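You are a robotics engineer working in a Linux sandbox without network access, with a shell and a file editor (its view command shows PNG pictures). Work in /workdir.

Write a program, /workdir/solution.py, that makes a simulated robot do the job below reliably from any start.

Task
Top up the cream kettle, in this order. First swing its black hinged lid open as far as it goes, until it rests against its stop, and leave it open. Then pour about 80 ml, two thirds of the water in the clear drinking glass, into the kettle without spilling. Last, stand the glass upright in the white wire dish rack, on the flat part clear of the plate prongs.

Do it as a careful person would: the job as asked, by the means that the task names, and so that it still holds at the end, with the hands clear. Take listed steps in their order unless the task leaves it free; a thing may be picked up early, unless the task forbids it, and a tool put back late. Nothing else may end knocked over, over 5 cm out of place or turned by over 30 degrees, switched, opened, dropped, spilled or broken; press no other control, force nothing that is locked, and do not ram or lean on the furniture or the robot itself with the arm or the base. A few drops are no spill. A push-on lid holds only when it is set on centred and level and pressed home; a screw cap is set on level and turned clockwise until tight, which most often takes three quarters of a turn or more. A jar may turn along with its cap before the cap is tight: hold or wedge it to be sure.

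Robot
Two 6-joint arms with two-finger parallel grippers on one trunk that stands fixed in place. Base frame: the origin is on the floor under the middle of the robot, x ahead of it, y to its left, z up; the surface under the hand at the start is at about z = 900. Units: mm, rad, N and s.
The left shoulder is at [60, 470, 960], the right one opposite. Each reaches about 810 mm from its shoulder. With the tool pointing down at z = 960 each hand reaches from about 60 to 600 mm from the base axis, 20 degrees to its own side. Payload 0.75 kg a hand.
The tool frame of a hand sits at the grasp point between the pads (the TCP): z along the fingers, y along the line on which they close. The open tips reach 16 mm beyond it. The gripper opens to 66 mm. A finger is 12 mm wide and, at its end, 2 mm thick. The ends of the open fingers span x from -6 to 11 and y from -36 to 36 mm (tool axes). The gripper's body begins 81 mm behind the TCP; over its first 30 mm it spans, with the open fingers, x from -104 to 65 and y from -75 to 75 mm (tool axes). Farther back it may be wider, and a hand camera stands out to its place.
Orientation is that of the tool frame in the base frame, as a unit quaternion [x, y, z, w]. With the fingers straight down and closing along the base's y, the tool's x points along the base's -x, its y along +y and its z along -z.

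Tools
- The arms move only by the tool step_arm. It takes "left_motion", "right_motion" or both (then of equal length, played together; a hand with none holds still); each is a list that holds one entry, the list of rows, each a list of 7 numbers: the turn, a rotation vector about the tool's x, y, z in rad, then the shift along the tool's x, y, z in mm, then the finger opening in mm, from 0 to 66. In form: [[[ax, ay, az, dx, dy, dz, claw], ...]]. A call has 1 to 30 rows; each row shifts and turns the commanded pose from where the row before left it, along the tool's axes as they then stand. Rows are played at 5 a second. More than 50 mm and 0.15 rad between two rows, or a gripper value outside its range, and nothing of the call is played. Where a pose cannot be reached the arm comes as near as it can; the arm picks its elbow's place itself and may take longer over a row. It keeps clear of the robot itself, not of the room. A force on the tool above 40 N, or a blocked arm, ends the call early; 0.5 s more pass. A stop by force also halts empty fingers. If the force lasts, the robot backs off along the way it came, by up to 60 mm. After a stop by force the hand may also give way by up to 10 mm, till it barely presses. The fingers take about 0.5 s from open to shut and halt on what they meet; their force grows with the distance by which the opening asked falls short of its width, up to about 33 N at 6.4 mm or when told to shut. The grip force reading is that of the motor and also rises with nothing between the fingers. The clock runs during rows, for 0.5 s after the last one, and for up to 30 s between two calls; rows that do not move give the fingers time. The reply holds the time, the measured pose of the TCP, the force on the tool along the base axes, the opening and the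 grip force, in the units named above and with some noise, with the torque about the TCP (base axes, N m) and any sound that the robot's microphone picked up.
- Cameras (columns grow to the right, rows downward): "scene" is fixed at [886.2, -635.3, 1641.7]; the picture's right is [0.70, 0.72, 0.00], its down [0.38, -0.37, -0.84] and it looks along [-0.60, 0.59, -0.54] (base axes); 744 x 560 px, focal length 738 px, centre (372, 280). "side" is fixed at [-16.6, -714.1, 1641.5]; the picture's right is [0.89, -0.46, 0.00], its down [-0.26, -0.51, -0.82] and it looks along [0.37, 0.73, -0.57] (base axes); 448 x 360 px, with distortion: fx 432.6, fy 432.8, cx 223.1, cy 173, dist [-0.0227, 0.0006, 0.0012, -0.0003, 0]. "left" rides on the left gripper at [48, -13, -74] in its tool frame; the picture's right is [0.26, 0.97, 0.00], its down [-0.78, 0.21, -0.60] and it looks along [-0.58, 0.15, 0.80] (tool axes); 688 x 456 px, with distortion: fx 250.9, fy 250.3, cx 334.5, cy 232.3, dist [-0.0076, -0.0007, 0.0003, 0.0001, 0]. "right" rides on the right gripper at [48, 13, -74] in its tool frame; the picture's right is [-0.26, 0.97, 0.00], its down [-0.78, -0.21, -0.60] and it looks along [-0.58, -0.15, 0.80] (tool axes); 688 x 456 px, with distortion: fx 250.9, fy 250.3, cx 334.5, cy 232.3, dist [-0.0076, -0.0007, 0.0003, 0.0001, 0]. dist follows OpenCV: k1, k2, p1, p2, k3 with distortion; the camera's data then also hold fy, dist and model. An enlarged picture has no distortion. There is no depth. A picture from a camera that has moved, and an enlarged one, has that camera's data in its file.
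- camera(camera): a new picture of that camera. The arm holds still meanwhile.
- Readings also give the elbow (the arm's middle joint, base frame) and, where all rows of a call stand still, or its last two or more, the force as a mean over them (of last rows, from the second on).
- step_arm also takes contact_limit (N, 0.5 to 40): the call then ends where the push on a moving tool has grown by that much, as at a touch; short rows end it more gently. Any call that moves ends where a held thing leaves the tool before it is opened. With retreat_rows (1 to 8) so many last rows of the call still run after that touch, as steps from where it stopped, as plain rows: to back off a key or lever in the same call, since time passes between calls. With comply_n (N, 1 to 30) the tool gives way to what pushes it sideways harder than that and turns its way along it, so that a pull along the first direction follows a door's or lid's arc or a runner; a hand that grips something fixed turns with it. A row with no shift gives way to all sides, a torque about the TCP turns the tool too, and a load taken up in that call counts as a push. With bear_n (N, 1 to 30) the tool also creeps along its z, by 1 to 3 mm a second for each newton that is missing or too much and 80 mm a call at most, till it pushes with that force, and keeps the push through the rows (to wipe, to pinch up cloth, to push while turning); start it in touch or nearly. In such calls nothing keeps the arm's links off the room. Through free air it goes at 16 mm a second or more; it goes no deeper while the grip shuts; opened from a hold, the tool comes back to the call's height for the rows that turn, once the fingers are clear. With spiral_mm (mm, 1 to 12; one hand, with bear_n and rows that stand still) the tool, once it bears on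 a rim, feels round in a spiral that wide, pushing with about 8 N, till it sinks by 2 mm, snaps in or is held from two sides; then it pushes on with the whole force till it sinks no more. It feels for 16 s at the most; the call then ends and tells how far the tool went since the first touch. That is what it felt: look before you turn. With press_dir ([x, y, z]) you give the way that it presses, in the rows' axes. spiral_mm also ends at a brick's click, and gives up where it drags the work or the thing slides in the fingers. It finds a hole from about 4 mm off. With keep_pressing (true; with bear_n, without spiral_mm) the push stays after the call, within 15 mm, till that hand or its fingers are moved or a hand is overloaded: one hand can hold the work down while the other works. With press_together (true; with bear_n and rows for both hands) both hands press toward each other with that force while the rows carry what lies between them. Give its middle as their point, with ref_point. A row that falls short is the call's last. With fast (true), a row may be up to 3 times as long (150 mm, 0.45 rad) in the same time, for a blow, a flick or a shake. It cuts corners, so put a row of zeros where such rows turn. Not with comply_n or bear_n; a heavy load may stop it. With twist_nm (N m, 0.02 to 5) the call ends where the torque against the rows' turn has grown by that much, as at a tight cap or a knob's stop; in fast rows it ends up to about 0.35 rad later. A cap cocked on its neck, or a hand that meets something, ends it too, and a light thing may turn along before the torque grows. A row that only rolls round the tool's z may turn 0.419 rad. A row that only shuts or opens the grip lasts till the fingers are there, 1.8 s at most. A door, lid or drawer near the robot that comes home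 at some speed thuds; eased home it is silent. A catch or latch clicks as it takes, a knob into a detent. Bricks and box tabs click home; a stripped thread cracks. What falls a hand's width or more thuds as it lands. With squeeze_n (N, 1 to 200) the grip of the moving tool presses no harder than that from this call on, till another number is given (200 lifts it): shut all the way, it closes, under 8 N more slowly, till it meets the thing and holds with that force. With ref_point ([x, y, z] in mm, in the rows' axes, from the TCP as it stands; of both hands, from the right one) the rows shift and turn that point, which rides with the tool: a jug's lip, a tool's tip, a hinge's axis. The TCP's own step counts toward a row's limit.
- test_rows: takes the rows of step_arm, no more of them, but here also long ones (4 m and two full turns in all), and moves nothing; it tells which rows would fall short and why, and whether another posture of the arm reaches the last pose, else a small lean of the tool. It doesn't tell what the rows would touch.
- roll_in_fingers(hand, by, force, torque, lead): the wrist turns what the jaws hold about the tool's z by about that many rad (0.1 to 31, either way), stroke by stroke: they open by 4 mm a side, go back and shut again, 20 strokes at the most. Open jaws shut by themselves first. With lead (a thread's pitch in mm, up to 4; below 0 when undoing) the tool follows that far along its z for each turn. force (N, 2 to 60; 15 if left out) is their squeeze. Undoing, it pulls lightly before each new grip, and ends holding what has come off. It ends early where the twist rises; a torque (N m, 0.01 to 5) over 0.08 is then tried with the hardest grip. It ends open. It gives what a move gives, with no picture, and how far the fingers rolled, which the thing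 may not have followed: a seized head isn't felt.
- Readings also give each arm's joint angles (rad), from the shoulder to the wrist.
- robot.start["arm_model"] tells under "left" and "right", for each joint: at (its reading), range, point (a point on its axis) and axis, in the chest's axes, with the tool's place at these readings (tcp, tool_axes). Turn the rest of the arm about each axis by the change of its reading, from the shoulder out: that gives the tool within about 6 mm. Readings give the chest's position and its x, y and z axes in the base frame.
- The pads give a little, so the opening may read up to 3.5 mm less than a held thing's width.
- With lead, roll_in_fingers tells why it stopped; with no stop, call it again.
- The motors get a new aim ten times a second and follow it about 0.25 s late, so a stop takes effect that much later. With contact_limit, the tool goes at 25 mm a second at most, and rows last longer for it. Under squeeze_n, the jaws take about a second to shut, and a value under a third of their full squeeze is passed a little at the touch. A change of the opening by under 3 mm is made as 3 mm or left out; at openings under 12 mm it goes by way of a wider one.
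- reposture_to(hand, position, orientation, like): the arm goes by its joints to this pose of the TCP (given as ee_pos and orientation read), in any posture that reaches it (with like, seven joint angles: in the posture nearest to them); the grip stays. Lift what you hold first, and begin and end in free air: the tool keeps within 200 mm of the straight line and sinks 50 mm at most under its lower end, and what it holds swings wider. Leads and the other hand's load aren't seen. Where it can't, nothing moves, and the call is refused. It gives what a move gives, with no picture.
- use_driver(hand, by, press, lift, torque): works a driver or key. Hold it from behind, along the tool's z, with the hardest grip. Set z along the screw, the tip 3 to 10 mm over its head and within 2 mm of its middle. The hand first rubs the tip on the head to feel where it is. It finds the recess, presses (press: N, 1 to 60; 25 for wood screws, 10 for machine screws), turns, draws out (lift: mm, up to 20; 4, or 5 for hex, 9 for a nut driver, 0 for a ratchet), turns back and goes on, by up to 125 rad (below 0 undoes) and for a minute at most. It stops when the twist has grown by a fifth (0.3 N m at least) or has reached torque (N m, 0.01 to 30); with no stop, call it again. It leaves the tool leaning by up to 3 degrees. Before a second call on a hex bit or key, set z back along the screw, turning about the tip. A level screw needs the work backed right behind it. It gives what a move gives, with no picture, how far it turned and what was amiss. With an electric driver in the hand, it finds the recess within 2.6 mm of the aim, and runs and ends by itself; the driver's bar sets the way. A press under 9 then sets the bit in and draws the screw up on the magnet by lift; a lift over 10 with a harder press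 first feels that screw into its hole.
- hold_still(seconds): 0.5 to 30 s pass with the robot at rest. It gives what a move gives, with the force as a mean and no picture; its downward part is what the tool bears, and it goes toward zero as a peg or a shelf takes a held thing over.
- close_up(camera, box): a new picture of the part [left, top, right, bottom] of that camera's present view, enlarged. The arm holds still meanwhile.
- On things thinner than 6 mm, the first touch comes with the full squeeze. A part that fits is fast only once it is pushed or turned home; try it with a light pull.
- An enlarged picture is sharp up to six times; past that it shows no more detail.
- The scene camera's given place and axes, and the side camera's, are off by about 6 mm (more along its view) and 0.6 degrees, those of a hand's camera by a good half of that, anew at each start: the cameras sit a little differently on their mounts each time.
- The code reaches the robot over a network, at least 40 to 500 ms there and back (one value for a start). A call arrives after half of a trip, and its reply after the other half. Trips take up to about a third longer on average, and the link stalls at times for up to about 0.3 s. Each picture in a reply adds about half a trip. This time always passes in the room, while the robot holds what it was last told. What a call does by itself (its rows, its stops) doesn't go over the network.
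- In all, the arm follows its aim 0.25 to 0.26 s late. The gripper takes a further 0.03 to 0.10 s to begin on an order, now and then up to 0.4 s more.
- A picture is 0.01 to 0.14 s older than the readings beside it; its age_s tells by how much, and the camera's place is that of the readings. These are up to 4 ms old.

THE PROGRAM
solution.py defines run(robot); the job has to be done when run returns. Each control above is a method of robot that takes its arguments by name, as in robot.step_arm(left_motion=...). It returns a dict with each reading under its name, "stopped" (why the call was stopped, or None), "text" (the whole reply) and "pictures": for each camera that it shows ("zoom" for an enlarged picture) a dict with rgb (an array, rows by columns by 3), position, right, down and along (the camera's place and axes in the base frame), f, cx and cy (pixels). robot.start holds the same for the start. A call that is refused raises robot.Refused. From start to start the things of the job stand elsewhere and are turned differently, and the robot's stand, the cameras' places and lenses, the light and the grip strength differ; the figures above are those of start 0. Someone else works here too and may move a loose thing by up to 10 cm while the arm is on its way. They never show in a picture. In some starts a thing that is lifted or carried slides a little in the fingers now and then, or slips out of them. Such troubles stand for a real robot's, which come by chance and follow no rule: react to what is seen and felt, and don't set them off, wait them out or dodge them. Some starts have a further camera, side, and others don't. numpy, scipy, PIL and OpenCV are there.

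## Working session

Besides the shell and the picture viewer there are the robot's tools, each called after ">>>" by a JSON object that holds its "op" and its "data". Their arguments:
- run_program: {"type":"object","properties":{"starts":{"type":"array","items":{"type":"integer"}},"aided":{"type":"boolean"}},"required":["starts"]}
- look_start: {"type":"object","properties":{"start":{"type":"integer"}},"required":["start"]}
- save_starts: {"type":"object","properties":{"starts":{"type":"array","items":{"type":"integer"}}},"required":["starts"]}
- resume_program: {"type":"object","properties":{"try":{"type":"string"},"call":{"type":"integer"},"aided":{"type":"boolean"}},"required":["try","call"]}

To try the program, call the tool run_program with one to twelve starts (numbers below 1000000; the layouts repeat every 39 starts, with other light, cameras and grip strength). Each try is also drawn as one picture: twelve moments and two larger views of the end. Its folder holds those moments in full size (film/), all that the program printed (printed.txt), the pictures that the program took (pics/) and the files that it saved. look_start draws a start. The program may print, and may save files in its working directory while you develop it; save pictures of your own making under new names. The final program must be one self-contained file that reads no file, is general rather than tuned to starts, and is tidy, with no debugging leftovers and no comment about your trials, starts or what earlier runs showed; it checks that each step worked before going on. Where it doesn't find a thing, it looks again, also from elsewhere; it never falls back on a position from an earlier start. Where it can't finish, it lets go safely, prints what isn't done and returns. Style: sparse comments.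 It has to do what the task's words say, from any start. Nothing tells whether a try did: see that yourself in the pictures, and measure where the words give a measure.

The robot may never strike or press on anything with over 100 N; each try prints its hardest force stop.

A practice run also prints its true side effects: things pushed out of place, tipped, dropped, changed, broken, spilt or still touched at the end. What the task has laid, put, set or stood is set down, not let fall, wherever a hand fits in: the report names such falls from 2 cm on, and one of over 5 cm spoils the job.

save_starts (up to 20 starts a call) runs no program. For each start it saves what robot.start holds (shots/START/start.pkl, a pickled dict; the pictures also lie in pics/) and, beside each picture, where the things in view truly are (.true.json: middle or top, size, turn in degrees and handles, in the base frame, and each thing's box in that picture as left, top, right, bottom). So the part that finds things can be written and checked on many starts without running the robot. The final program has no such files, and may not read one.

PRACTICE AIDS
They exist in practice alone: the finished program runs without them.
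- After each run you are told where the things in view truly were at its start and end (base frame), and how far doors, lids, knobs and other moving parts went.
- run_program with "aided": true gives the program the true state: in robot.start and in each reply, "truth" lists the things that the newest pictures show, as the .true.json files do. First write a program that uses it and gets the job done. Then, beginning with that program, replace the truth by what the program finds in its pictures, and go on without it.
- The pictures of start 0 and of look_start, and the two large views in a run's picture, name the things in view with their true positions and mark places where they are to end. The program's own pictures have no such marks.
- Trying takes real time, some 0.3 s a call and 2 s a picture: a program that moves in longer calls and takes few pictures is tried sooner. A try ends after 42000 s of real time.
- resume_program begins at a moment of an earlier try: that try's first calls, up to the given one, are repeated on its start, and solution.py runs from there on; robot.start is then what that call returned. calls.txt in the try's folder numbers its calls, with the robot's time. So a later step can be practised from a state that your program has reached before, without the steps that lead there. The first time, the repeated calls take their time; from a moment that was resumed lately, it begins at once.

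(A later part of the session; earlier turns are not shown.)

```bash
cd /workdir && cp -r src ckpt/src3 && wc -l src/*.py && cat src/1_core.py src/2_shapes.py src/3_vision.py
```

```text
  140 src/1_core.py
  249 src/2_shapes.py
  324 src/3_vision.py
  118 src/4_find.py
  291 src/5_plan.py
  184 src/6_rig.py
  516 src/7_job.py
 1822 total
"""Top up the kettle: open its lid, pour two thirds of the glass into it, stand the glass in the rack.

Wire models of the kettle, the glass, the rack and the fingers are fitted to the pictures. One filter
keeps their places together with the errors of the arms and cameras. Units are mm, rad and ml.
"""
import itertools
from contextlib import suppress
from copy import deepcopy

import cv2
import numpy as np
from scipy.ndimage import maximum_filter
from scipy.spatial.transform import Rotation

rad = np.radians
COUNTER = 900.0
EX, EY, EZ = np.eye(3)


class Trouble(Exception):
    """A step could not be finished."""


class Stopped(Trouble):
    """The robot ended a move early."""


# ---------------------------------------------------------------- geometry

def norm(v):
    return np.linalg.norm(v, axis=-1)


def unit(v):
    v = np.asarray(v, float)
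    return v / np.maximum(norm(v), 1e-9)[..., None]


def wrap(angle):
    return (angle + np.pi) % (2 * np.pi) - np.pi


def vec(*parts):
    return np.stack(np.broadcast_arrays(*parts), -1).astype(float)


def grid(*axes):
    return np.stack(np.meshgrid(*axes, indexing="ij"), -1).reshape(-1, len(axes))


def spin(axis, angle):
    """Poses turned about the x, y or z axis."""
    angle = np.asarray(angle, float)
    i, j = (axis + 1) % 3, (axis + 2) % 3
    T = np.zeros(angle.shape + (4, 4))
    T[..., axis, axis] = T[..., 3, 3] = 1
    T[..., i, i] = T[..., j, j] = np.cos(angle)
    T[..., j, i] = np.sin(angle)
    T[..., i, j] = -np.sin(angle)
    return T


def shift(t):
    t = np.asarray(t, float)
    T = np.zeros(t.shape[:-1] + (4, 4)) + np.eye(4)
    T[..., :3, 3] = t
    return T


def twist(v):
    """Poses from a rotation vector and a shift."""
    v = np.asarray(v, float)
    T = shift(v[..., 3:])
    T[..., :3, :3] = Rotation.from_rotvec(v[..., :3].reshape(-1, 3)).as_matrix().reshape(T.shape[:-2] + (3, 3))
    return T


def untwist(T):
    turn = Rotation.from_matrix(T[..., :3, :3].reshape(-1, 3, 3)).as_rotvec()
    return np.concatenate([turn.reshape(T.shape[:-2] + (3,)), T[..., :3, 3]], -1)


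inv = np.linalg.inv


def place(T, points):
    return points @ np.swapaxes(T[..., :3, :3], -1, -2) + T[..., None, :3, 3]


def aim(point, heading, pitch, roll=0.0):
    """Tool pose with the fingers on a compass heading, pitched down from level."""
    return shift(point) @ spin(2, heading) @ spin(1, np.pi / 2 + np.asarray(pitch)) @ spin(2, roll)


def bearing(v):
    return np.arctan2(v[..., 1], v[..., 0])


def compass(angle):
    return vec(np.cos(angle), np.sin(angle), 0)


# ---------------------------------------------------------------- arm kinematics

SHOULDER = {"left": np.array([60.0, 470, 960]), "right": np.array([60.0, -470, 960])}
OTHER = {"left": "right", "right": "left"}
JOINT_LOW = np.array([-2.0, -1.6, 0.45, -2.8, 0.22, -2.8])
JOINT_HIGH = np.array([2.0, 1.13, 2.8, 2.8, 2.08, 2.8])
UPPER_ARM, FOREARM, HAND, ELBOW_KINK = 306.0, 300.0, 200.0, 0.196


def links(side, q):
    """Elbow, wrist centre and tool pose for joint angles."""
    q = np.moveaxis(q, -1, 0)
    base = shift(SHOULDER[side]) @ spin(2, q[0])
    elbow = base @ spin(1, q[1] + ELBOW_KINK) @ shift(UPPER_ARM * EZ)
    wrist = elbow @ spin(1, q[2] - ELBOW_KINK) @ shift(FOREARM * EZ)
    tool = wrist @ spin(2, q[3]) @ spin(1, q[4]) @ spin(2, q[5]) @ shift(HAND * EZ)
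    return elbow[..., :3, 3], wrist[..., :3, 3], tool


def forward(side, q):
    return links(side, q)[2]


def inverse(side, T):
    """Joint angles with the elbow up and the wrist bent forward; out of reach, the elbow is straight."""
    w = T[..., :3, 3] - HAND * T[..., :3, 2] - SHOULDER[side]
    yaw = bearing(w)
    bend = np.arccos(np.clip((norm(w) ** 2 - UPPER_ARM ** 2 - FOREARM ** 2) / (2 * UPPER_ARM * FOREARM), -1, 1))
    lean = np.arctan2(norm(w[..., :2]), w[..., 2]) - np.arctan2(FOREARM * np.sin(bend), UPPER_ARM + FOREARM * np.cos(bend))
    M = spin(1, -lean - bend) @ spin(2, -yaw) @ T
    return vec(yaw, lean - ELBOW_KINK, bend + ELBOW_KINK, np.arctan2(M[..., 1, 2], M[..., 0, 2]),
               np.arccos(np.clip(M[..., 2, 2], -1, 1)), np.arctan2(M[..., 2, 1], -M[..., 2, 0]))


def joint_room(q):
    return np.minimum(q - JOINT_LOW, JOINT_HIGH - q).min(-1)


# ---------------------------------------------------------------- shapes
# Kettle frame: on the counter under its axis, x toward the handle. Rack frame: flat part at x < 0.

KETTLE_Z = np.array([0, 25, 110, 185, 196.0])
KETTLE_R = np.array([79, 78.5, 69.2, 60.4, 60])
KETTLE_TOP, KETTLE_MOUTH = 196.0, 54.0
HANDLE = np.array([[64, 0, 176], [99, 0, 179], [116, 0, 169], [122, 0, 156], [125, 0, 110], [127.5, 0, 66],
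                   [116, 0, 45], [84, 0, 37.0]])
SWITCH = np.array([[70, -85, 22.0]])
SPOUT = np.array([[-45, 35, 197], [-57, 20, 197], [-75, 5, 197], [-75, -5, 197], [-57, -20, 197], [-45, -35, 197.0]])
SPOUT_RIM = np.array([-57, 21, 197.0])
HINGE = np.array([61.5, 0, 199])
KNOB = np.array([-13, 0, 222.0])
LID_R, LID_CUT, LID_OPEN = 58.7, -43.5, rad(82)

GLASS_Z = np.array([0, 5, 12, 22, 30, 40, 50, 60, 70, 85, 100, 112.0])
GLASS_R = np.array([24.5, 26, 25, 22.8, 23.5, 26, 28, 29.2, 29.6, 29.6, 29.3, 28.8])
GLASS_H, RIM_R, WALL, GLASS_FLOOR = 112.0, 28.1, 1.8, 12.0

RACK_RAILS = [(157, 207, 126, 6), (155, 205, 77, 4), (151.6, 201.5, 26, 5)]
RACK_WIRES = [-175, -145, -95, -65, -35, -5, 25, 55, 85, 115, 145, 175]
RACK_SPINES = [-87.6, -2.7, 100]
RACK_FLOOR, PRONG_TOP = 27.5, 96.0

BRIGHT_LINE, DARK_LINE, STEP, ANY_STEP = range(4)


def marks(points, along, kind, width=0.0, bright=0.0):
    """Rows of point, tangent, direction of the brighter side, kind and line width."""
    n = len(points)
    return np.column_stack([points, np.broadcast_to(unit(along), (n, 3)), np.broadcast_to(bright, (n, 3)),
                            np.full(n, kind), np.full(n, width)])


def moved(T, m):
    R = T[:3, :3].T
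    return np.column_stack([place(T, m[:, :3]), m[:, 3:6] @ R, m[:, 6:9] @ R, m[:, 9:]])


def line(a, b, n, *style):
    return marks(np.linspace(a, b, n), np.subtract(b, a), *style)


def ring(r, z, angles, kind, width=0.0, outward=0.0, upward=0.0):
    c, s = np.cos(angles), np.sin(angles)
    return marks(vec(r * c, r * s, z), vec(-s, c, 0), kind, width, vec(outward * c, outward * s, upward))


def flanks(eye, r, z, kind, width=0.0):
    """The two outlines of a turned body as seen from the eye."""
    slope = np.gradient(r, z)
    cosine = (r + slope * (eye[2] - z)) / max(norm(eye[:2]), 1)
    sides = []
    for sign in (1, -1):
        a = bearing(eye) + sign * np.arccos(np.clip(cosine, -1, 1))
        c, s = np.cos(a), np.sin(a)
        sides.append(marks(vec(r * c, r * s, z), vec(slope * c, slope * s, 1), kind, width)[abs(cosine) < 0.9])
    return np.vstack(sides)


def polyline(corners, n):
    t = np.linspace(0, len(corners) - 1, n)
    return vec(*[np.interp(t, range(len(corners)), c) for c in corners.T])


def lid_pose(angle):
    return shift(HINGE) @ spin(1, angle) @ shift(-HINGE)


def kettle_body_marks(eye):
    around = rad(np.arange(0, 360, 6))
    near = around[np.cos(around - bearing(eye)) > 0.15]
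    z = np.arange(25, 186, 7.0)
    return np.vstack([ring(78.9, 15.2, near, STEP, upward=1), ring(78.9, 2.6, near, STEP, upward=-1),
                      flanks(eye, np.interp(z, KETTLE_Z, KETTLE_R), z, ANY_STEP),
                      ring(59.4, 191, near[abs(near - np.pi) > 0.8], STEP, upward=-1)])


def handle_marks(eye):
    centre = polyline(HANDLE, 26)[1:-1]
    along = np.gradient(centre, axis=0)
    out = unit(np.cross(along, eye - centre))
    clear = abs((unit(along) * unit(eye - centre)).sum(1)) < 0.85
    return np.vstack([marks(centre + 11.5 * s * out, along, STEP, 0, s * out)[clear] for s in (1, -1)])


def spout_marks():
    edge = polyline(SPOUT, 14)
    along = np.gradient(edge, axis=0)
    return marks(edge, along, STEP, 0, np.cross(along, EZ))


def lid_marks(eye, raised):
    around = rad(np.r_[20:140:5, 225:345:5])
    if not raised:
        return ring(LID_R, 198.7, around[np.cos(around - bearing(eye)) < 0.15], STEP, outward=1)
    return np.vstack([ring(LID_R, 199, around, STEP, outward=1),
                      line([LID_CUT, -34, 200], [LID_CUT, 34, 200], 14, STEP, 0, -EX)])


def glass_marks(eye):
    z = np.arange(36, 108, 3.0)
    around = rad(np.arange(0, 360, 5))
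    near = around[np.cos(around - bearing(eye)) > 0.3]
    return np.vstack([ring(RIM_R, GLASS_H - 0.8, around, DARK_LINE, 1.6),
                      flanks(eye, np.interp(z, GLASS_Z, GLASS_R) - 0.6, z, DARK_LINE, 1.2),
                      ring(GLASS_R[0], 0.5, near, ANY_STEP)])


def rack_marks():
    parts = []
    for (a, b, z, d), s in itertools.product(RACK_RAILS, (1, -1)):
        parts += [line([s * a, -180, z], [s * a, 180, z], 20, BRIGHT_LINE, d),
                  line([-130, s * b, z], [130, s * b, z], 14, BRIGHT_LINE, d)]
    for y in RACK_WIRES:
        parts.append(line([-135, y, 26], [135, y, 26], 8, BRIGHT_LINE, 3))
        parts += [line([s * 152, y, 45], [s * 155, y, 112], 3, BRIGHT_LINE, 3) for s in (1, -1)]
        if -100 < y < 120:
            parts.append(line([25, y, 93.6], [75, y, 93.6], 3, BRIGHT_LINE, 3))
    return np.vstack(parts + [line([x, -190, 22], [x, 190, 22], 14, BRIGHT_LINE, 3.5) for x in RACK_SPINES])


RACK_MARKS = rack_marks()

# One finger in the tool frame, y counted from its pad: the ends of its inner edge, its outer edge and its tip.
FINGER_EDGES = np.array([[-1.78, -0.17, 14.4], [-15.77, 3.69, -25], [8.46, 2.65, 13.1], [15.58, 15.9, -20],
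                         [-0.75, -0.21, 15.17], [6.05, -0.08, 15.51]])
FINGER_HULL = np.array([[-2, 0, 16], [11, 0, 16], [11, 2.5, 16], [-28, 5, -50], [-28, 28, -50], [31, 5, -47],
                        [34, 5, -60], [34, 29, -60], [31, 29, -45], [-25, 5, -76], [-25, 29, -76], [30, 5, -76]])


def both_fingers(points, opening):
    return [(points + [0, opening / 2, 0]) * [1, s, 1] for s in (1, -1)]


def finger_marks(opening):
    parts = []
    for s, (a, b, c, d, e, f) in zip((1, -1), both_fingers(FINGER_EDGES, opening)):
        parts += [line(a, b, 20, STEP, 0, -s * EY), line(c, d, 20, STEP, 0, EX + s * EY), line(e, f, 6, STEP, 0, EZ)]
    return np.vstack(parts)


def hand_balls(side, opening):
    """The hand as balls (x, y, z, radius) in the tool frame; the first six are the finger ends."""
    tips = [[4, 1, 10, 6], [3, 2, 0, 8], [3, 4, -11, 10]]
    roots = [[x * k, y, z, r] for y, z, r, k in ((9, -24, 11, 9), (14, -40, 13, 14), (16, -56, 14, 17), (16, -70, 14, 14))
             for x in (-1, 1.1)]
    balls = [[x, s * (y + opening / 2), z, r] for part in (tips, roots) for x, y, z, r in part for s in (1, -1)]
    balls += [[x, y, -90, 18] for x in (-10, 10) for y in (-64, -42, -20, 0, 20, 42, 64)]
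    lens = -13 if side == "left" else 13
    balls += [[55, lens, -84, 14], [33, lens, -87, 10], [-12, 0, -112, 32], [-50, 0, -122, 18]]
    balls += [[x, y, z, 22] for x, z in ((-96, -113), (-78, -122)) for y in (-9, 9)]
    return np.array(balls + [[0, 0, z, 36] for z in (-145, -175, -205)], float)


GLASS_BALLS = np.array([[(r - 5) * np.cos(a), (r - 5) * np.sin(a), z, 6]
                        for z, r in ((5, 26), (25, 24), (45, 27), (60, 29.5), (75, 29.6), (90, 29.6), (107, 29))
                        for a in rad(np.arange(0, 360, 45))])


def arm_balls(side, q, opening, load=None):
    """Centres and radii of the balls that cover an arm, and the glass that it holds at the pose `load`."""
    elbow, wrist, tool = links(side, q)
    balls = hand_balls(side, opening)
    if load is not None:
        balls = np.vstack([balls, np.column_stack([place(load, GLASS_BALLS[:, :3]), GLASS_BALLS[:, 3]])])
    t = np.linspace(0, 1, 8)[:, None]
    centres = [place(tool, balls[:, :3]), wrist[..., None, :] + t * (elbow - wrist)[..., None, :],
               elbow[..., None, :] + t[1:6] * (SHOULDER[side] - elbow)[..., None, :]]
    return np.concatenate(centres, -2), np.r_[balls[:, 3], np.full(13, 38.0)]


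def outside(*gaps):
    """Signed distance to a box-like solid from the gaps along its axes."""
    gaps = np.stack(np.broadcast_arrays(*gaps), -1)
    return norm(np.maximum(gaps, 0)) + np.minimum(gaps.max(-1), 0)


def kettle_distance(p):
    x, y, z = np.moveaxis(p, -1, 0)
    body = outside(np.hypot(x, y) - np.interp(z, KETTLE_Z, KETTLE_R), z - KETTLE_TOP - 1)
    spout = outside(np.hypot(x + 62, y) - 20, abs(z - 180) - 17)
    grip = outside(abs(x - 90) - 38, abs(y) - 1, abs(z - 108) - 71) - 11
    return np.minimum(np.minimum(body, spout), np.minimum(grip, norm(p - SWITCH[0]) - 30))


def lid_distance(p, angle, knob=True):
    p = p - HINGE
    c, s = np.cos(angle), np.sin(angle)
    p = vec(c * p[..., 0] - s * p[..., 2], p[..., 1], s * p[..., 0] + c * p[..., 2]) + HINGE
    r = norm(p[..., :2])
    disc = outside(r - LID_R, LID_CUT - p[..., 0], p[..., 2] - np.interp(r, [0, 30, 59], [208, 206, 201]), 194 - p[..., 2])
    return np.minimum(disc, norm(p - KNOB) - 13) if knob else disc


def glass_distance(p):
    return outside(norm(p[..., :2]) - GLASS_R.max(), p[..., 2] - GLASS_H)


def rack_distance(p):
    x, y, z = np.moveaxis(p, -1, 0)
    fence = outside(abs(outside(abs(x) - 136, abs(y) - 186) - 19) - 5, z - 129)
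    prongs = outside(abs(x - 49) - 54, abs(y - 10) - 107, z - PRONG_TOP)
    return np.minimum(np.minimum(fence, prongs), outside(abs(x) - 168, abs(y) - 223, z - RACK_FLOOR))


# ---------------------------------------------------------------- water

def bore(z):
    return np.interp(z, GLASS_Z, GLASS_R) - WALL


def volume_below(point, tilt):
    """How much of the tilted glass's inside lies lower than a point of it."""
    size = 1.5
    across = np.arange(-30, 30, size) + size / 2
    cells = grid(across, across, np.arange(GLASS_FLOOR + size / 2, GLASS_H, size))
    depth = (cells[norm(cells[:, :2]) < bore(cells[:, 2])] - point) @ [np.sin(tilt), 0, -np.cos(tilt)]
    return np.clip(depth / size + 0.5, 0, 1).sum() * size ** 3 / 1000


TILTS = rad(np.arange(100, 10, -2.0))
CAPACITY = [volume_below([bore(GLASS_H), 0, GLASS_H], tilt) for tilt in TILTS]
WEIR = 0.04  # the flow over the lip in ml a second, per square of the ml above it
ROW_TIME = 0.2


def pouring_tilts(volume, keep):
    """The tilt at which water starts to run, and the tilts, row by row, that leave `keep` in the glass.

    A trickle would cling to the glass and drip off beside the kettle, so the pour is brisk and ends sharply.
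    """
    onset = np.interp(volume, CAPACITY, TILTS)
    ready = onset - rad(12)

    def rows(last):
        out = np.linspace(ready + rad(2), last, 1 + int((last - ready) / rad(4)))
        return np.r_[ready, out, [last] * 3, np.arange(last - rad(8), ready, -rad(8)), ready, ready]

    def kept(last):
        left = volume
        for capacity in np.interp(-rows(last), -TILTS, CAPACITY):
< truncated lines 392-434 >
... colours(self, blur):
        """Logarithms of red, green and blue."""
        return np.log(cv2.GaussianBlur(self.rgb.astype(np.float32), (0, 0), max(0.7, blur)) + 8)

    def pixels(self, p):
        return self.centre + self.f * p[..., :2] / np.maximum(p[..., 2:], 1)

    def shows(self, p, border=4):
        u = self.pixels(p)
        return (p[..., 2] > 25) & (u > border).all(-1) & (u < self.size - border).all(-1)

    def normals(self, p, along, bright):
        """Pixel positions of marks and their normals, which point to the brighter side."""
        u = self.pixels(p)
        t = unit(self.pixels(p + along) - u)
        n = np.stack([-t[..., 1], t[..., 0]], -1)
        return u, n * np.where(((self.pixels(p + bright) - u) * n).sum(-1) < 0, -1, 1)[..., None]

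    def support(self, poses, m, blur):
        """How well marks lie on lines and edges, for many poses in the camera's frame."""
        if blur not in self.slopes:
            gy, gx = np.gradient(cv2.GaussianBlur(self.log, (0, 0), blur) * blur)
            (hxy, hxx), hyy = np.gradient(gx * blur), np.gradient(gy * blur)[0]
            self.slopes[blur] = np.dstack([gx, gy]), np.dstack([hxx, hxy, hyy])
        scores, kind = [], m[:, 9]
        for T in np.array_split(poses, 1 + len(poses) * len(m) // 200000):
            R = np.swapaxes(T[:, :3, :3], 1, 2)
            p = place(T, m[:, :3])
            u, n = self.normals(p, m[:, 3:6] @ R, m[:, 6:9] @ R)
            step = (sample(self.slopes[blur][0], u) * n).sum(-1)
            bend = (sample(self.slopes[blur][1], u) * vec(n[..., 0] ** 2, 2 * n[..., 0] * n[..., 1], n[..., 1] ** 2)).sum(-1)
            response = np.choose(kind.astype(int), [-bend / 0.04, bend / 0.02, step / 0.12, abs(step) / 0.08])
            scores.append((np.tanh(response) * self.shows(p)).mean(1))
        return np.concatenate(scores)

    def match(self, m, reach):
        """For marks in the camera's frame: the best fitting pixel within reach, the normal, and a weight."""
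        u, n = self.normals(m[:, :3], m[:, 3:6], m[:, 6:9])
        t = np.stack([n[:, 1], -n[:, 0]], -1)[:, None]
        half = m[:, 10:] * self.f / np.maximum(m[:, 2:3], 1) / 2
        s = np.arange(-reach, reach + 0.1, 0.5)

        def profile(offset):
            at = u[:, None] + (s + offset)[..., None] * n[:, None]
            return sample(self.log, np.stack([at - 1.5 * t, at, at + 1.5 * t])).mean(0)

        middle = (profile(0.4 * half) + profile(-0.4 * half)) / 2
        a, b = profile(half + 1.3), profile(-half - 1.3)
        high, low = np.maximum(a, b), np.minimum(a, b)
        response = np.choose(m[:, 9:10].astype(int), [middle - 0.7 * high - 0.3 * low, 0.7 * low + 0.3 * high - middle,
                                                      a - b, high - low])
        best = (np.minimum(response, 0.2 + 0.2 * response) * np.exp(-0.5 * (s / reach) ** 2)).argmax(1)
        best, rows = np.clip(best, 1, len(s) - 2), np.arange(len(m))
        before, peak, after = (response[rows, best + k] for k in (-1, 0, 1))
        offset = s[best] + 0.5 * np.clip(0.5 * (before - after) / np.minimum(before - 2 * peak + after, -1e-6), -1, 1)
        return u + offset[:, None] * n, n, np.clip((peak - 0.025) / 0.08, 0, 1)


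# ---------------------------------------------------------------- what is known of the room and the robot

SPREADS = {"left": np.r_[rad([0.9, 0.5, 0.5, 3, 1.6, 2.3]), 5, 5, 4], "left lens": np.r_[rad([0.35] * 3), 4, 4, 4],
           "scene": np.r_[rad([0.5] * 3), 6, 6, 10], "jitter": np.r_[rad([0.08] * 3), 0.4, 0.4, 0.4],
           "kettle": np.array([15, 15, rad(10)]), "lid": np.array([1e-4]), "glass": np.array([15.0, 15]),
           "rack": np.array([15, 15, rad(2)]), "held": np.r_[rad([0.7, 2, 0.01]), 1.5, 0.5, 2]}
SPREADS.update({"right": SPREADS["left"], "right lens": SPREADS["left lens"], "side": SPREADS["scene"]})
SLOT = {name: slice(end - len(SPREADS[name]), end)
        for name, end in zip(SPREADS, np.cumsum([len(s) for s in SPREADS.values()]))}
ROUGHNESS = {"body": 0.7, "kettle": 0.7, "lid": 1.0, "glass": 0.4, "held": 0.4, "rack": 0.3, "fingers": 0.2}


class World:
    """Mean and covariance of the arms' and cameras' errors and of the things' places."""

    def __init__(self):
        spread = np.concatenate(list(SPREADS.values()))
        self.x, self.P = np.zeros(len(spread)), np.diag(spread ** 2)
        self.known = set()
        self.hand, self.grip = None, None  # who holds the glass, and its pose in that tool's frame
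        self.floor = COUNTER  # what the glass stands on

    def __getitem__(self, name):
        return self.x[SLOT[name]]

    def copy(self):
        return deepcopy(self)

    def reset(self, name, value=0.0, spread=None):
        k = SLOT[name]
        self.x[k], self.P[k], self.P[:, k] = value, 0, 0
        self.P[k, k] = np.diag(np.square(SPREADS[name] if spread is None else spread))
        self.known.add(name)

    def loosen(self, name, spread):
        self.P[SLOT[name], SLOT[name]] += np.diag(np.square(spread))

    def tool(self, side, q, x=None):
        """True tool pose at these joint readings."""
        e = (self.x if x is None else x)[..., SLOT[side]]
        return shift(e[..., 6:]) @ forward(side, q + e[..., :6])

    def joints(self, side, T):
        """The joint readings at which the tool truly has the pose T."""
        return inverse(side, shift(-self[side][6:]) @ T) - self[side][:6]

    def balls(self, side, q, opening, load=None):
        centres, radii = arm_balls(side, q + self[side][:6], opening, load)
        return centres + self[side][6:], radii

    def load(self, x=None):
        """Pose of the held glass in the tool frame; it shifts about the point where it is gripped."""
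        if self.grip is None:
            return None
        centre = shift(inv(self.grip)[2, 3] * EZ)
        return self.grip @ centre @ twist((self.x if x is None else x)[..., SLOT["held"]]) @ inv(centre)

    def pose(self, name, view=None, x=None):
        x = self.x if x is None else x
        if name == "fingers":
            return self.tool(view.camera, view.joints[view.camera], x)
        if name == "held":
            return self.tool(self.hand, view.joints[self.hand], x) @ self.load(x)
        if name == "lid":
            return self.pose("kettle", view, x) @ lid_pose(x[..., SLOT["lid"]][..., 0])
        v = x[..., SLOT[name if name in SLOT else "kettle"]]
        return shift(vec(v[..., 0], v[..., 1], self.floor if name == "glass" else COUNTER)) @ spin(2, v[..., 2] if v.shape[-1] > 2 else 0)

    def eye(self, view, x=None):
        """True pose of the camera."""
        x = self.x if x is None else x
        side = view.camera
        if side not in SHOULDER:
            return view.told @ twist(x[..., SLOT[side]])
        q = view.joints[side]
        return self.tool(side, q, x) @ inv(forward(side, q)) @ view.told @ twist(x[..., SLOT[side + " lens"]])

    def relative(self, view, names, x):
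        """Poses of things in the camera's frame."""
        eye = inv(self.eye(view, x))
        shaken = twist(x[..., SLOT["jitter"]]) @ eye
        on_hand = {"fingers"} | ({"held"} if view.camera == self.hand else set())
        return np.stack([(eye if name in on_hand else shaken) @ self.pose(name, view, x) for name in names], -3)

    def hidden(self, view, points, name):
        """Which points are behind the kettle, an arm or the camera's own fingers."""
        camera = self.eye(view)
        eye = camera[:3, 3]
        rays, length = unit(eye - points), norm(eye - points)
        hidden = np.zeros(len(points), bool)
        if "kettle" in self.known:
            steps = np.arange(6, 600, 7.0)
            p = place(inv(self.pose("kettle")), points[:, None] + steps[:, None] * rays[:, None])
            inside = (norm(p[..., :2]) < np.interp(p[..., 2], KETTLE_Z, KETTLE_R) - 2) & (p[..., 2] < KETTLE_TOP)
            if name != "lid":
                inside |= lid_distance(p, self["lid"][0]) < (3 if name in ("glass", "held", "rack") else 0)
            hidden |= (inside & (steps < length[:, None])).any(1)
        for side in SHOULDER:
            if side == view.camera:
                hidden |= self.behind_fingers(view, camera, points)
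                continue
            centres, radii = self.balls(side, view.joints[side], view.openings[side])
            offset = centres - points[:, None]
            depth = (offset * rays[:, None]).sum(-1)
            hidden |= ((depth > 0) & (depth < length[:, None]) & (norm(offset) ** 2 - depth ** 2 < radii ** 2)).any(1)
        return hidden

    def behind_fingers(self, view, camera, points):
        mask = np.zeros(view.log.shape, np.uint8)
        T = inv(camera) @ self.pose("fingers", view)
        for hull in both_fingers(FINGER_HULL, view.openings[view.camera]):
            p = place(T, np.linspace(hull[:, None], hull[None], 8).reshape(-1, 3))
            cv2.fillConvexPoly(mask, cv2.convexHull(view.pixels(p[p[:, 2] > 4]).astype(np.int32)), 1)
        return sample(cv2.dilate(mask, np.ones((9, 9), np.uint8)), view.pixels(place(inv(camera), points))) > 0

    def visible_marks(self, view, name):
        """The marks of a thing that this picture should show, in the thing's own frame."""
        T, camera = self.pose(name, view), self.eye(view)
        eye = (inv(T) @ camera)[:3, 3]
        if name == "fingers":
            return finger_marks(view.openings[view.camera])
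        if name == "rack":
            m = RACK_MARKS
        elif name == "body":
            m = kettle_body_marks(eye)
        elif name == "kettle":
            m = np.vstack([kettle_body_marks(eye), handle_marks(eye)])
        elif name == "ends":
            m = np.vstack([handle_marks(eye), spout_marks()])
        elif name == "lid":
            m = lid_marks(eye, self["lid"][0] > 0.15)
        else:
            m = glass_marks(eye)
        m = m[view.shows(place(inv(camera) @ T, m[:, :3]))]
        return m[~self.hidden(view, place(T, m[:, :3]), name)] if len(m) else m

    def fitted(self, view, names, tries=6):
        """A copy that has taken in the picture, with the share of each thing's marks that lie on their edges."""
        result = self.copy()
        result.reset("jitter")
        fit = Fit(result, view, names)
        if not fit.names:
            return result, {}
        guesses = fit.guesses(tries) if tries else [(np.zeros(len(self.x)), 7)]
        best = max((fit.refine(z, reach) for z, reach in guesses), key=lambda r: r[0])
        _, z, shares, information = fit.refine(best[1], 3)
        result.x = fit.x + fit.L @ z
        result.P = fit.L @ inv(information) @ fit.L.T
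        return result, shares


class Fit:
    """Fits things to one picture; z counts in standard deviations from what was known before."""

    def __init__(self, world, view, names):
        self.world, self.view, self.wanted = world, view, names
        self.x = world.x.copy()
        values, axes = np.linalg.eigh(world.P / np.outer(*[np.sqrt(np.diag(world.P))] * 2))
        self.L = np.sqrt(np.diag(world.P))[:, None] * axes * np.sqrt(np.maximum(values, 1e-12))
        self.linearise(np.zeros(len(self.x)))

    def linearise(self, z):
        self.world.x = x = self.x + self.L @ z
        seen = {name: self.world.visible_marks(self.view, name) for name in self.wanted}
        self.names = [name for name in self.wanted if len(seen[name]) >= 12]
        self.marks = [seen[name] for name in self.names]
        if self.names:
            T = self.world.relative(self.view, self.names, np.vstack([x, x + 1e-3 * self.L.T]))
            turn = untwist(T[1:] @ inv(T[0]))[..., :3]
            self.J = np.concatenate([turn, T[1:, :, :3, 3] - T[0, :, :3, 3]], -1).transpose(1, 2, 0) / 1e-3

    def seen(self, z):
        """All marks in the camera's frame, and how their pixels move with z."""
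        poses = self.world.relative(self.view, self.names, self.x + self.L @ z)
        parts, slopes = [moved(T, m) for T, m in zip(poses, self.marks)], []
        for T, m, J in zip(poses, parts, self.J):
            p = m[:, :3]
            dp = np.cross(J[:3].T, (p - T[:3, 3])[:, None]) + J[3:].T
            depth = np.maximum(p[:, 2], 25)[:, None, None]
            slopes.append(self.view.f / depth * (dp[..., :2] - dp[..., 2:] * p[:, None, :2] / depth))
        return np.vstack(parts), np.vstack(slopes)

    def guesses(self, count):
        """Starting points from a coarse search along the least certain directions."""
        zero = np.zeros(len(self.x))
        _, G = self.seen(zero)
        _, size, axes = np.linalg.svd(G.transpose(0, 2, 1).reshape(-1, len(zero)) / np.sqrt(len(G)), full_matrices=False)
        size = size[:4][size[:4] > 1.5]
        if not len(size):
            return [(zero, 5)]
        step = 3.0
        while np.prod(2 * np.ceil(2.8 * size / step) + 1) > 12000:
            step *= 1.15
        ranges = [np.arange(-np.ceil(2.8 * s / step), np.ceil(2.8 * s / step) + 1) * step / s for s in size]
        z = grid(*ranges) @ axes[:len(size)]
        poses = self.world.relative(self.view, self.names, self.x + z @ self.L.T)
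        thin = 1 + len(G) // 220
        score = sum(self.view.support(poses[:, k], m[::thin], round(0.5 * step, 1)) * len(m) / len(G)
                    for k, m in enumerate(self.marks)) - 0.002 * norm(z) ** 2
        return [(z[i], 1.5 * step) for i in peaks(score.reshape([len(r) for r in ranges]), count)] + [(zero, 8)]

    def refine(self, z, reach):
        names = self.names
        self.linearise(z)
        if not self.names:
            self.linearise(0 * z)
            return -np.inf, 0 * z, dict.fromkeys(names, 0.0), np.eye(len(z))
        owner = np.repeat(np.arange(len(self.names)), [len(m) for m in self.marks])
        rough = np.array([ROUGHNESS[name] for name in self.names])[owner]
        for reach in np.geomspace(reach, 3, 6 if reach > 3 else 3):
            m, G = self.seen(z)
            sigma = np.hypot(0.5, rough * self.view.f / np.maximum(m[:, 2], 25))
            found, n, weight = self.view.match(m, np.ceil(max(reach, 2 * np.median(sigma))))
            weight = weight * self.view.shows(m[:, :3])
            A = (G * n[:, None]).sum(-1)
            gap = ((found - self.view.pixels(m[:, :3])) * n).sum(1) + A @ z
            for scale in (reach / 2, reach / 3, reach / 4):
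                w = weight / (1 + ((gap - A @ z) / np.maximum(scale, sigma)) ** 2) ** 2 / (2 * sigma) ** 2
                information = np.eye(len(z)) + (A.T * w) @ A
                z = np.linalg.solve(information, (A.T * w) @ gap)
        good = weight * np.exp(-0.5 * ((gap - A @ z) / (1.2 * sigma)) ** 2)
        shares = {name: good[owner == k].mean() for k, name in enumerate(self.names)}
        return (good - 0.2).sum() - 0.5 * z @ z, z, shares, information


def peaks(score, count, size=3):
    """Flat indices of the highest local maxima."""
    top = np.flatnonzero(score == maximum_filter(score, size))
    return top[np.argsort(-score.flat[top])[:count]]
```

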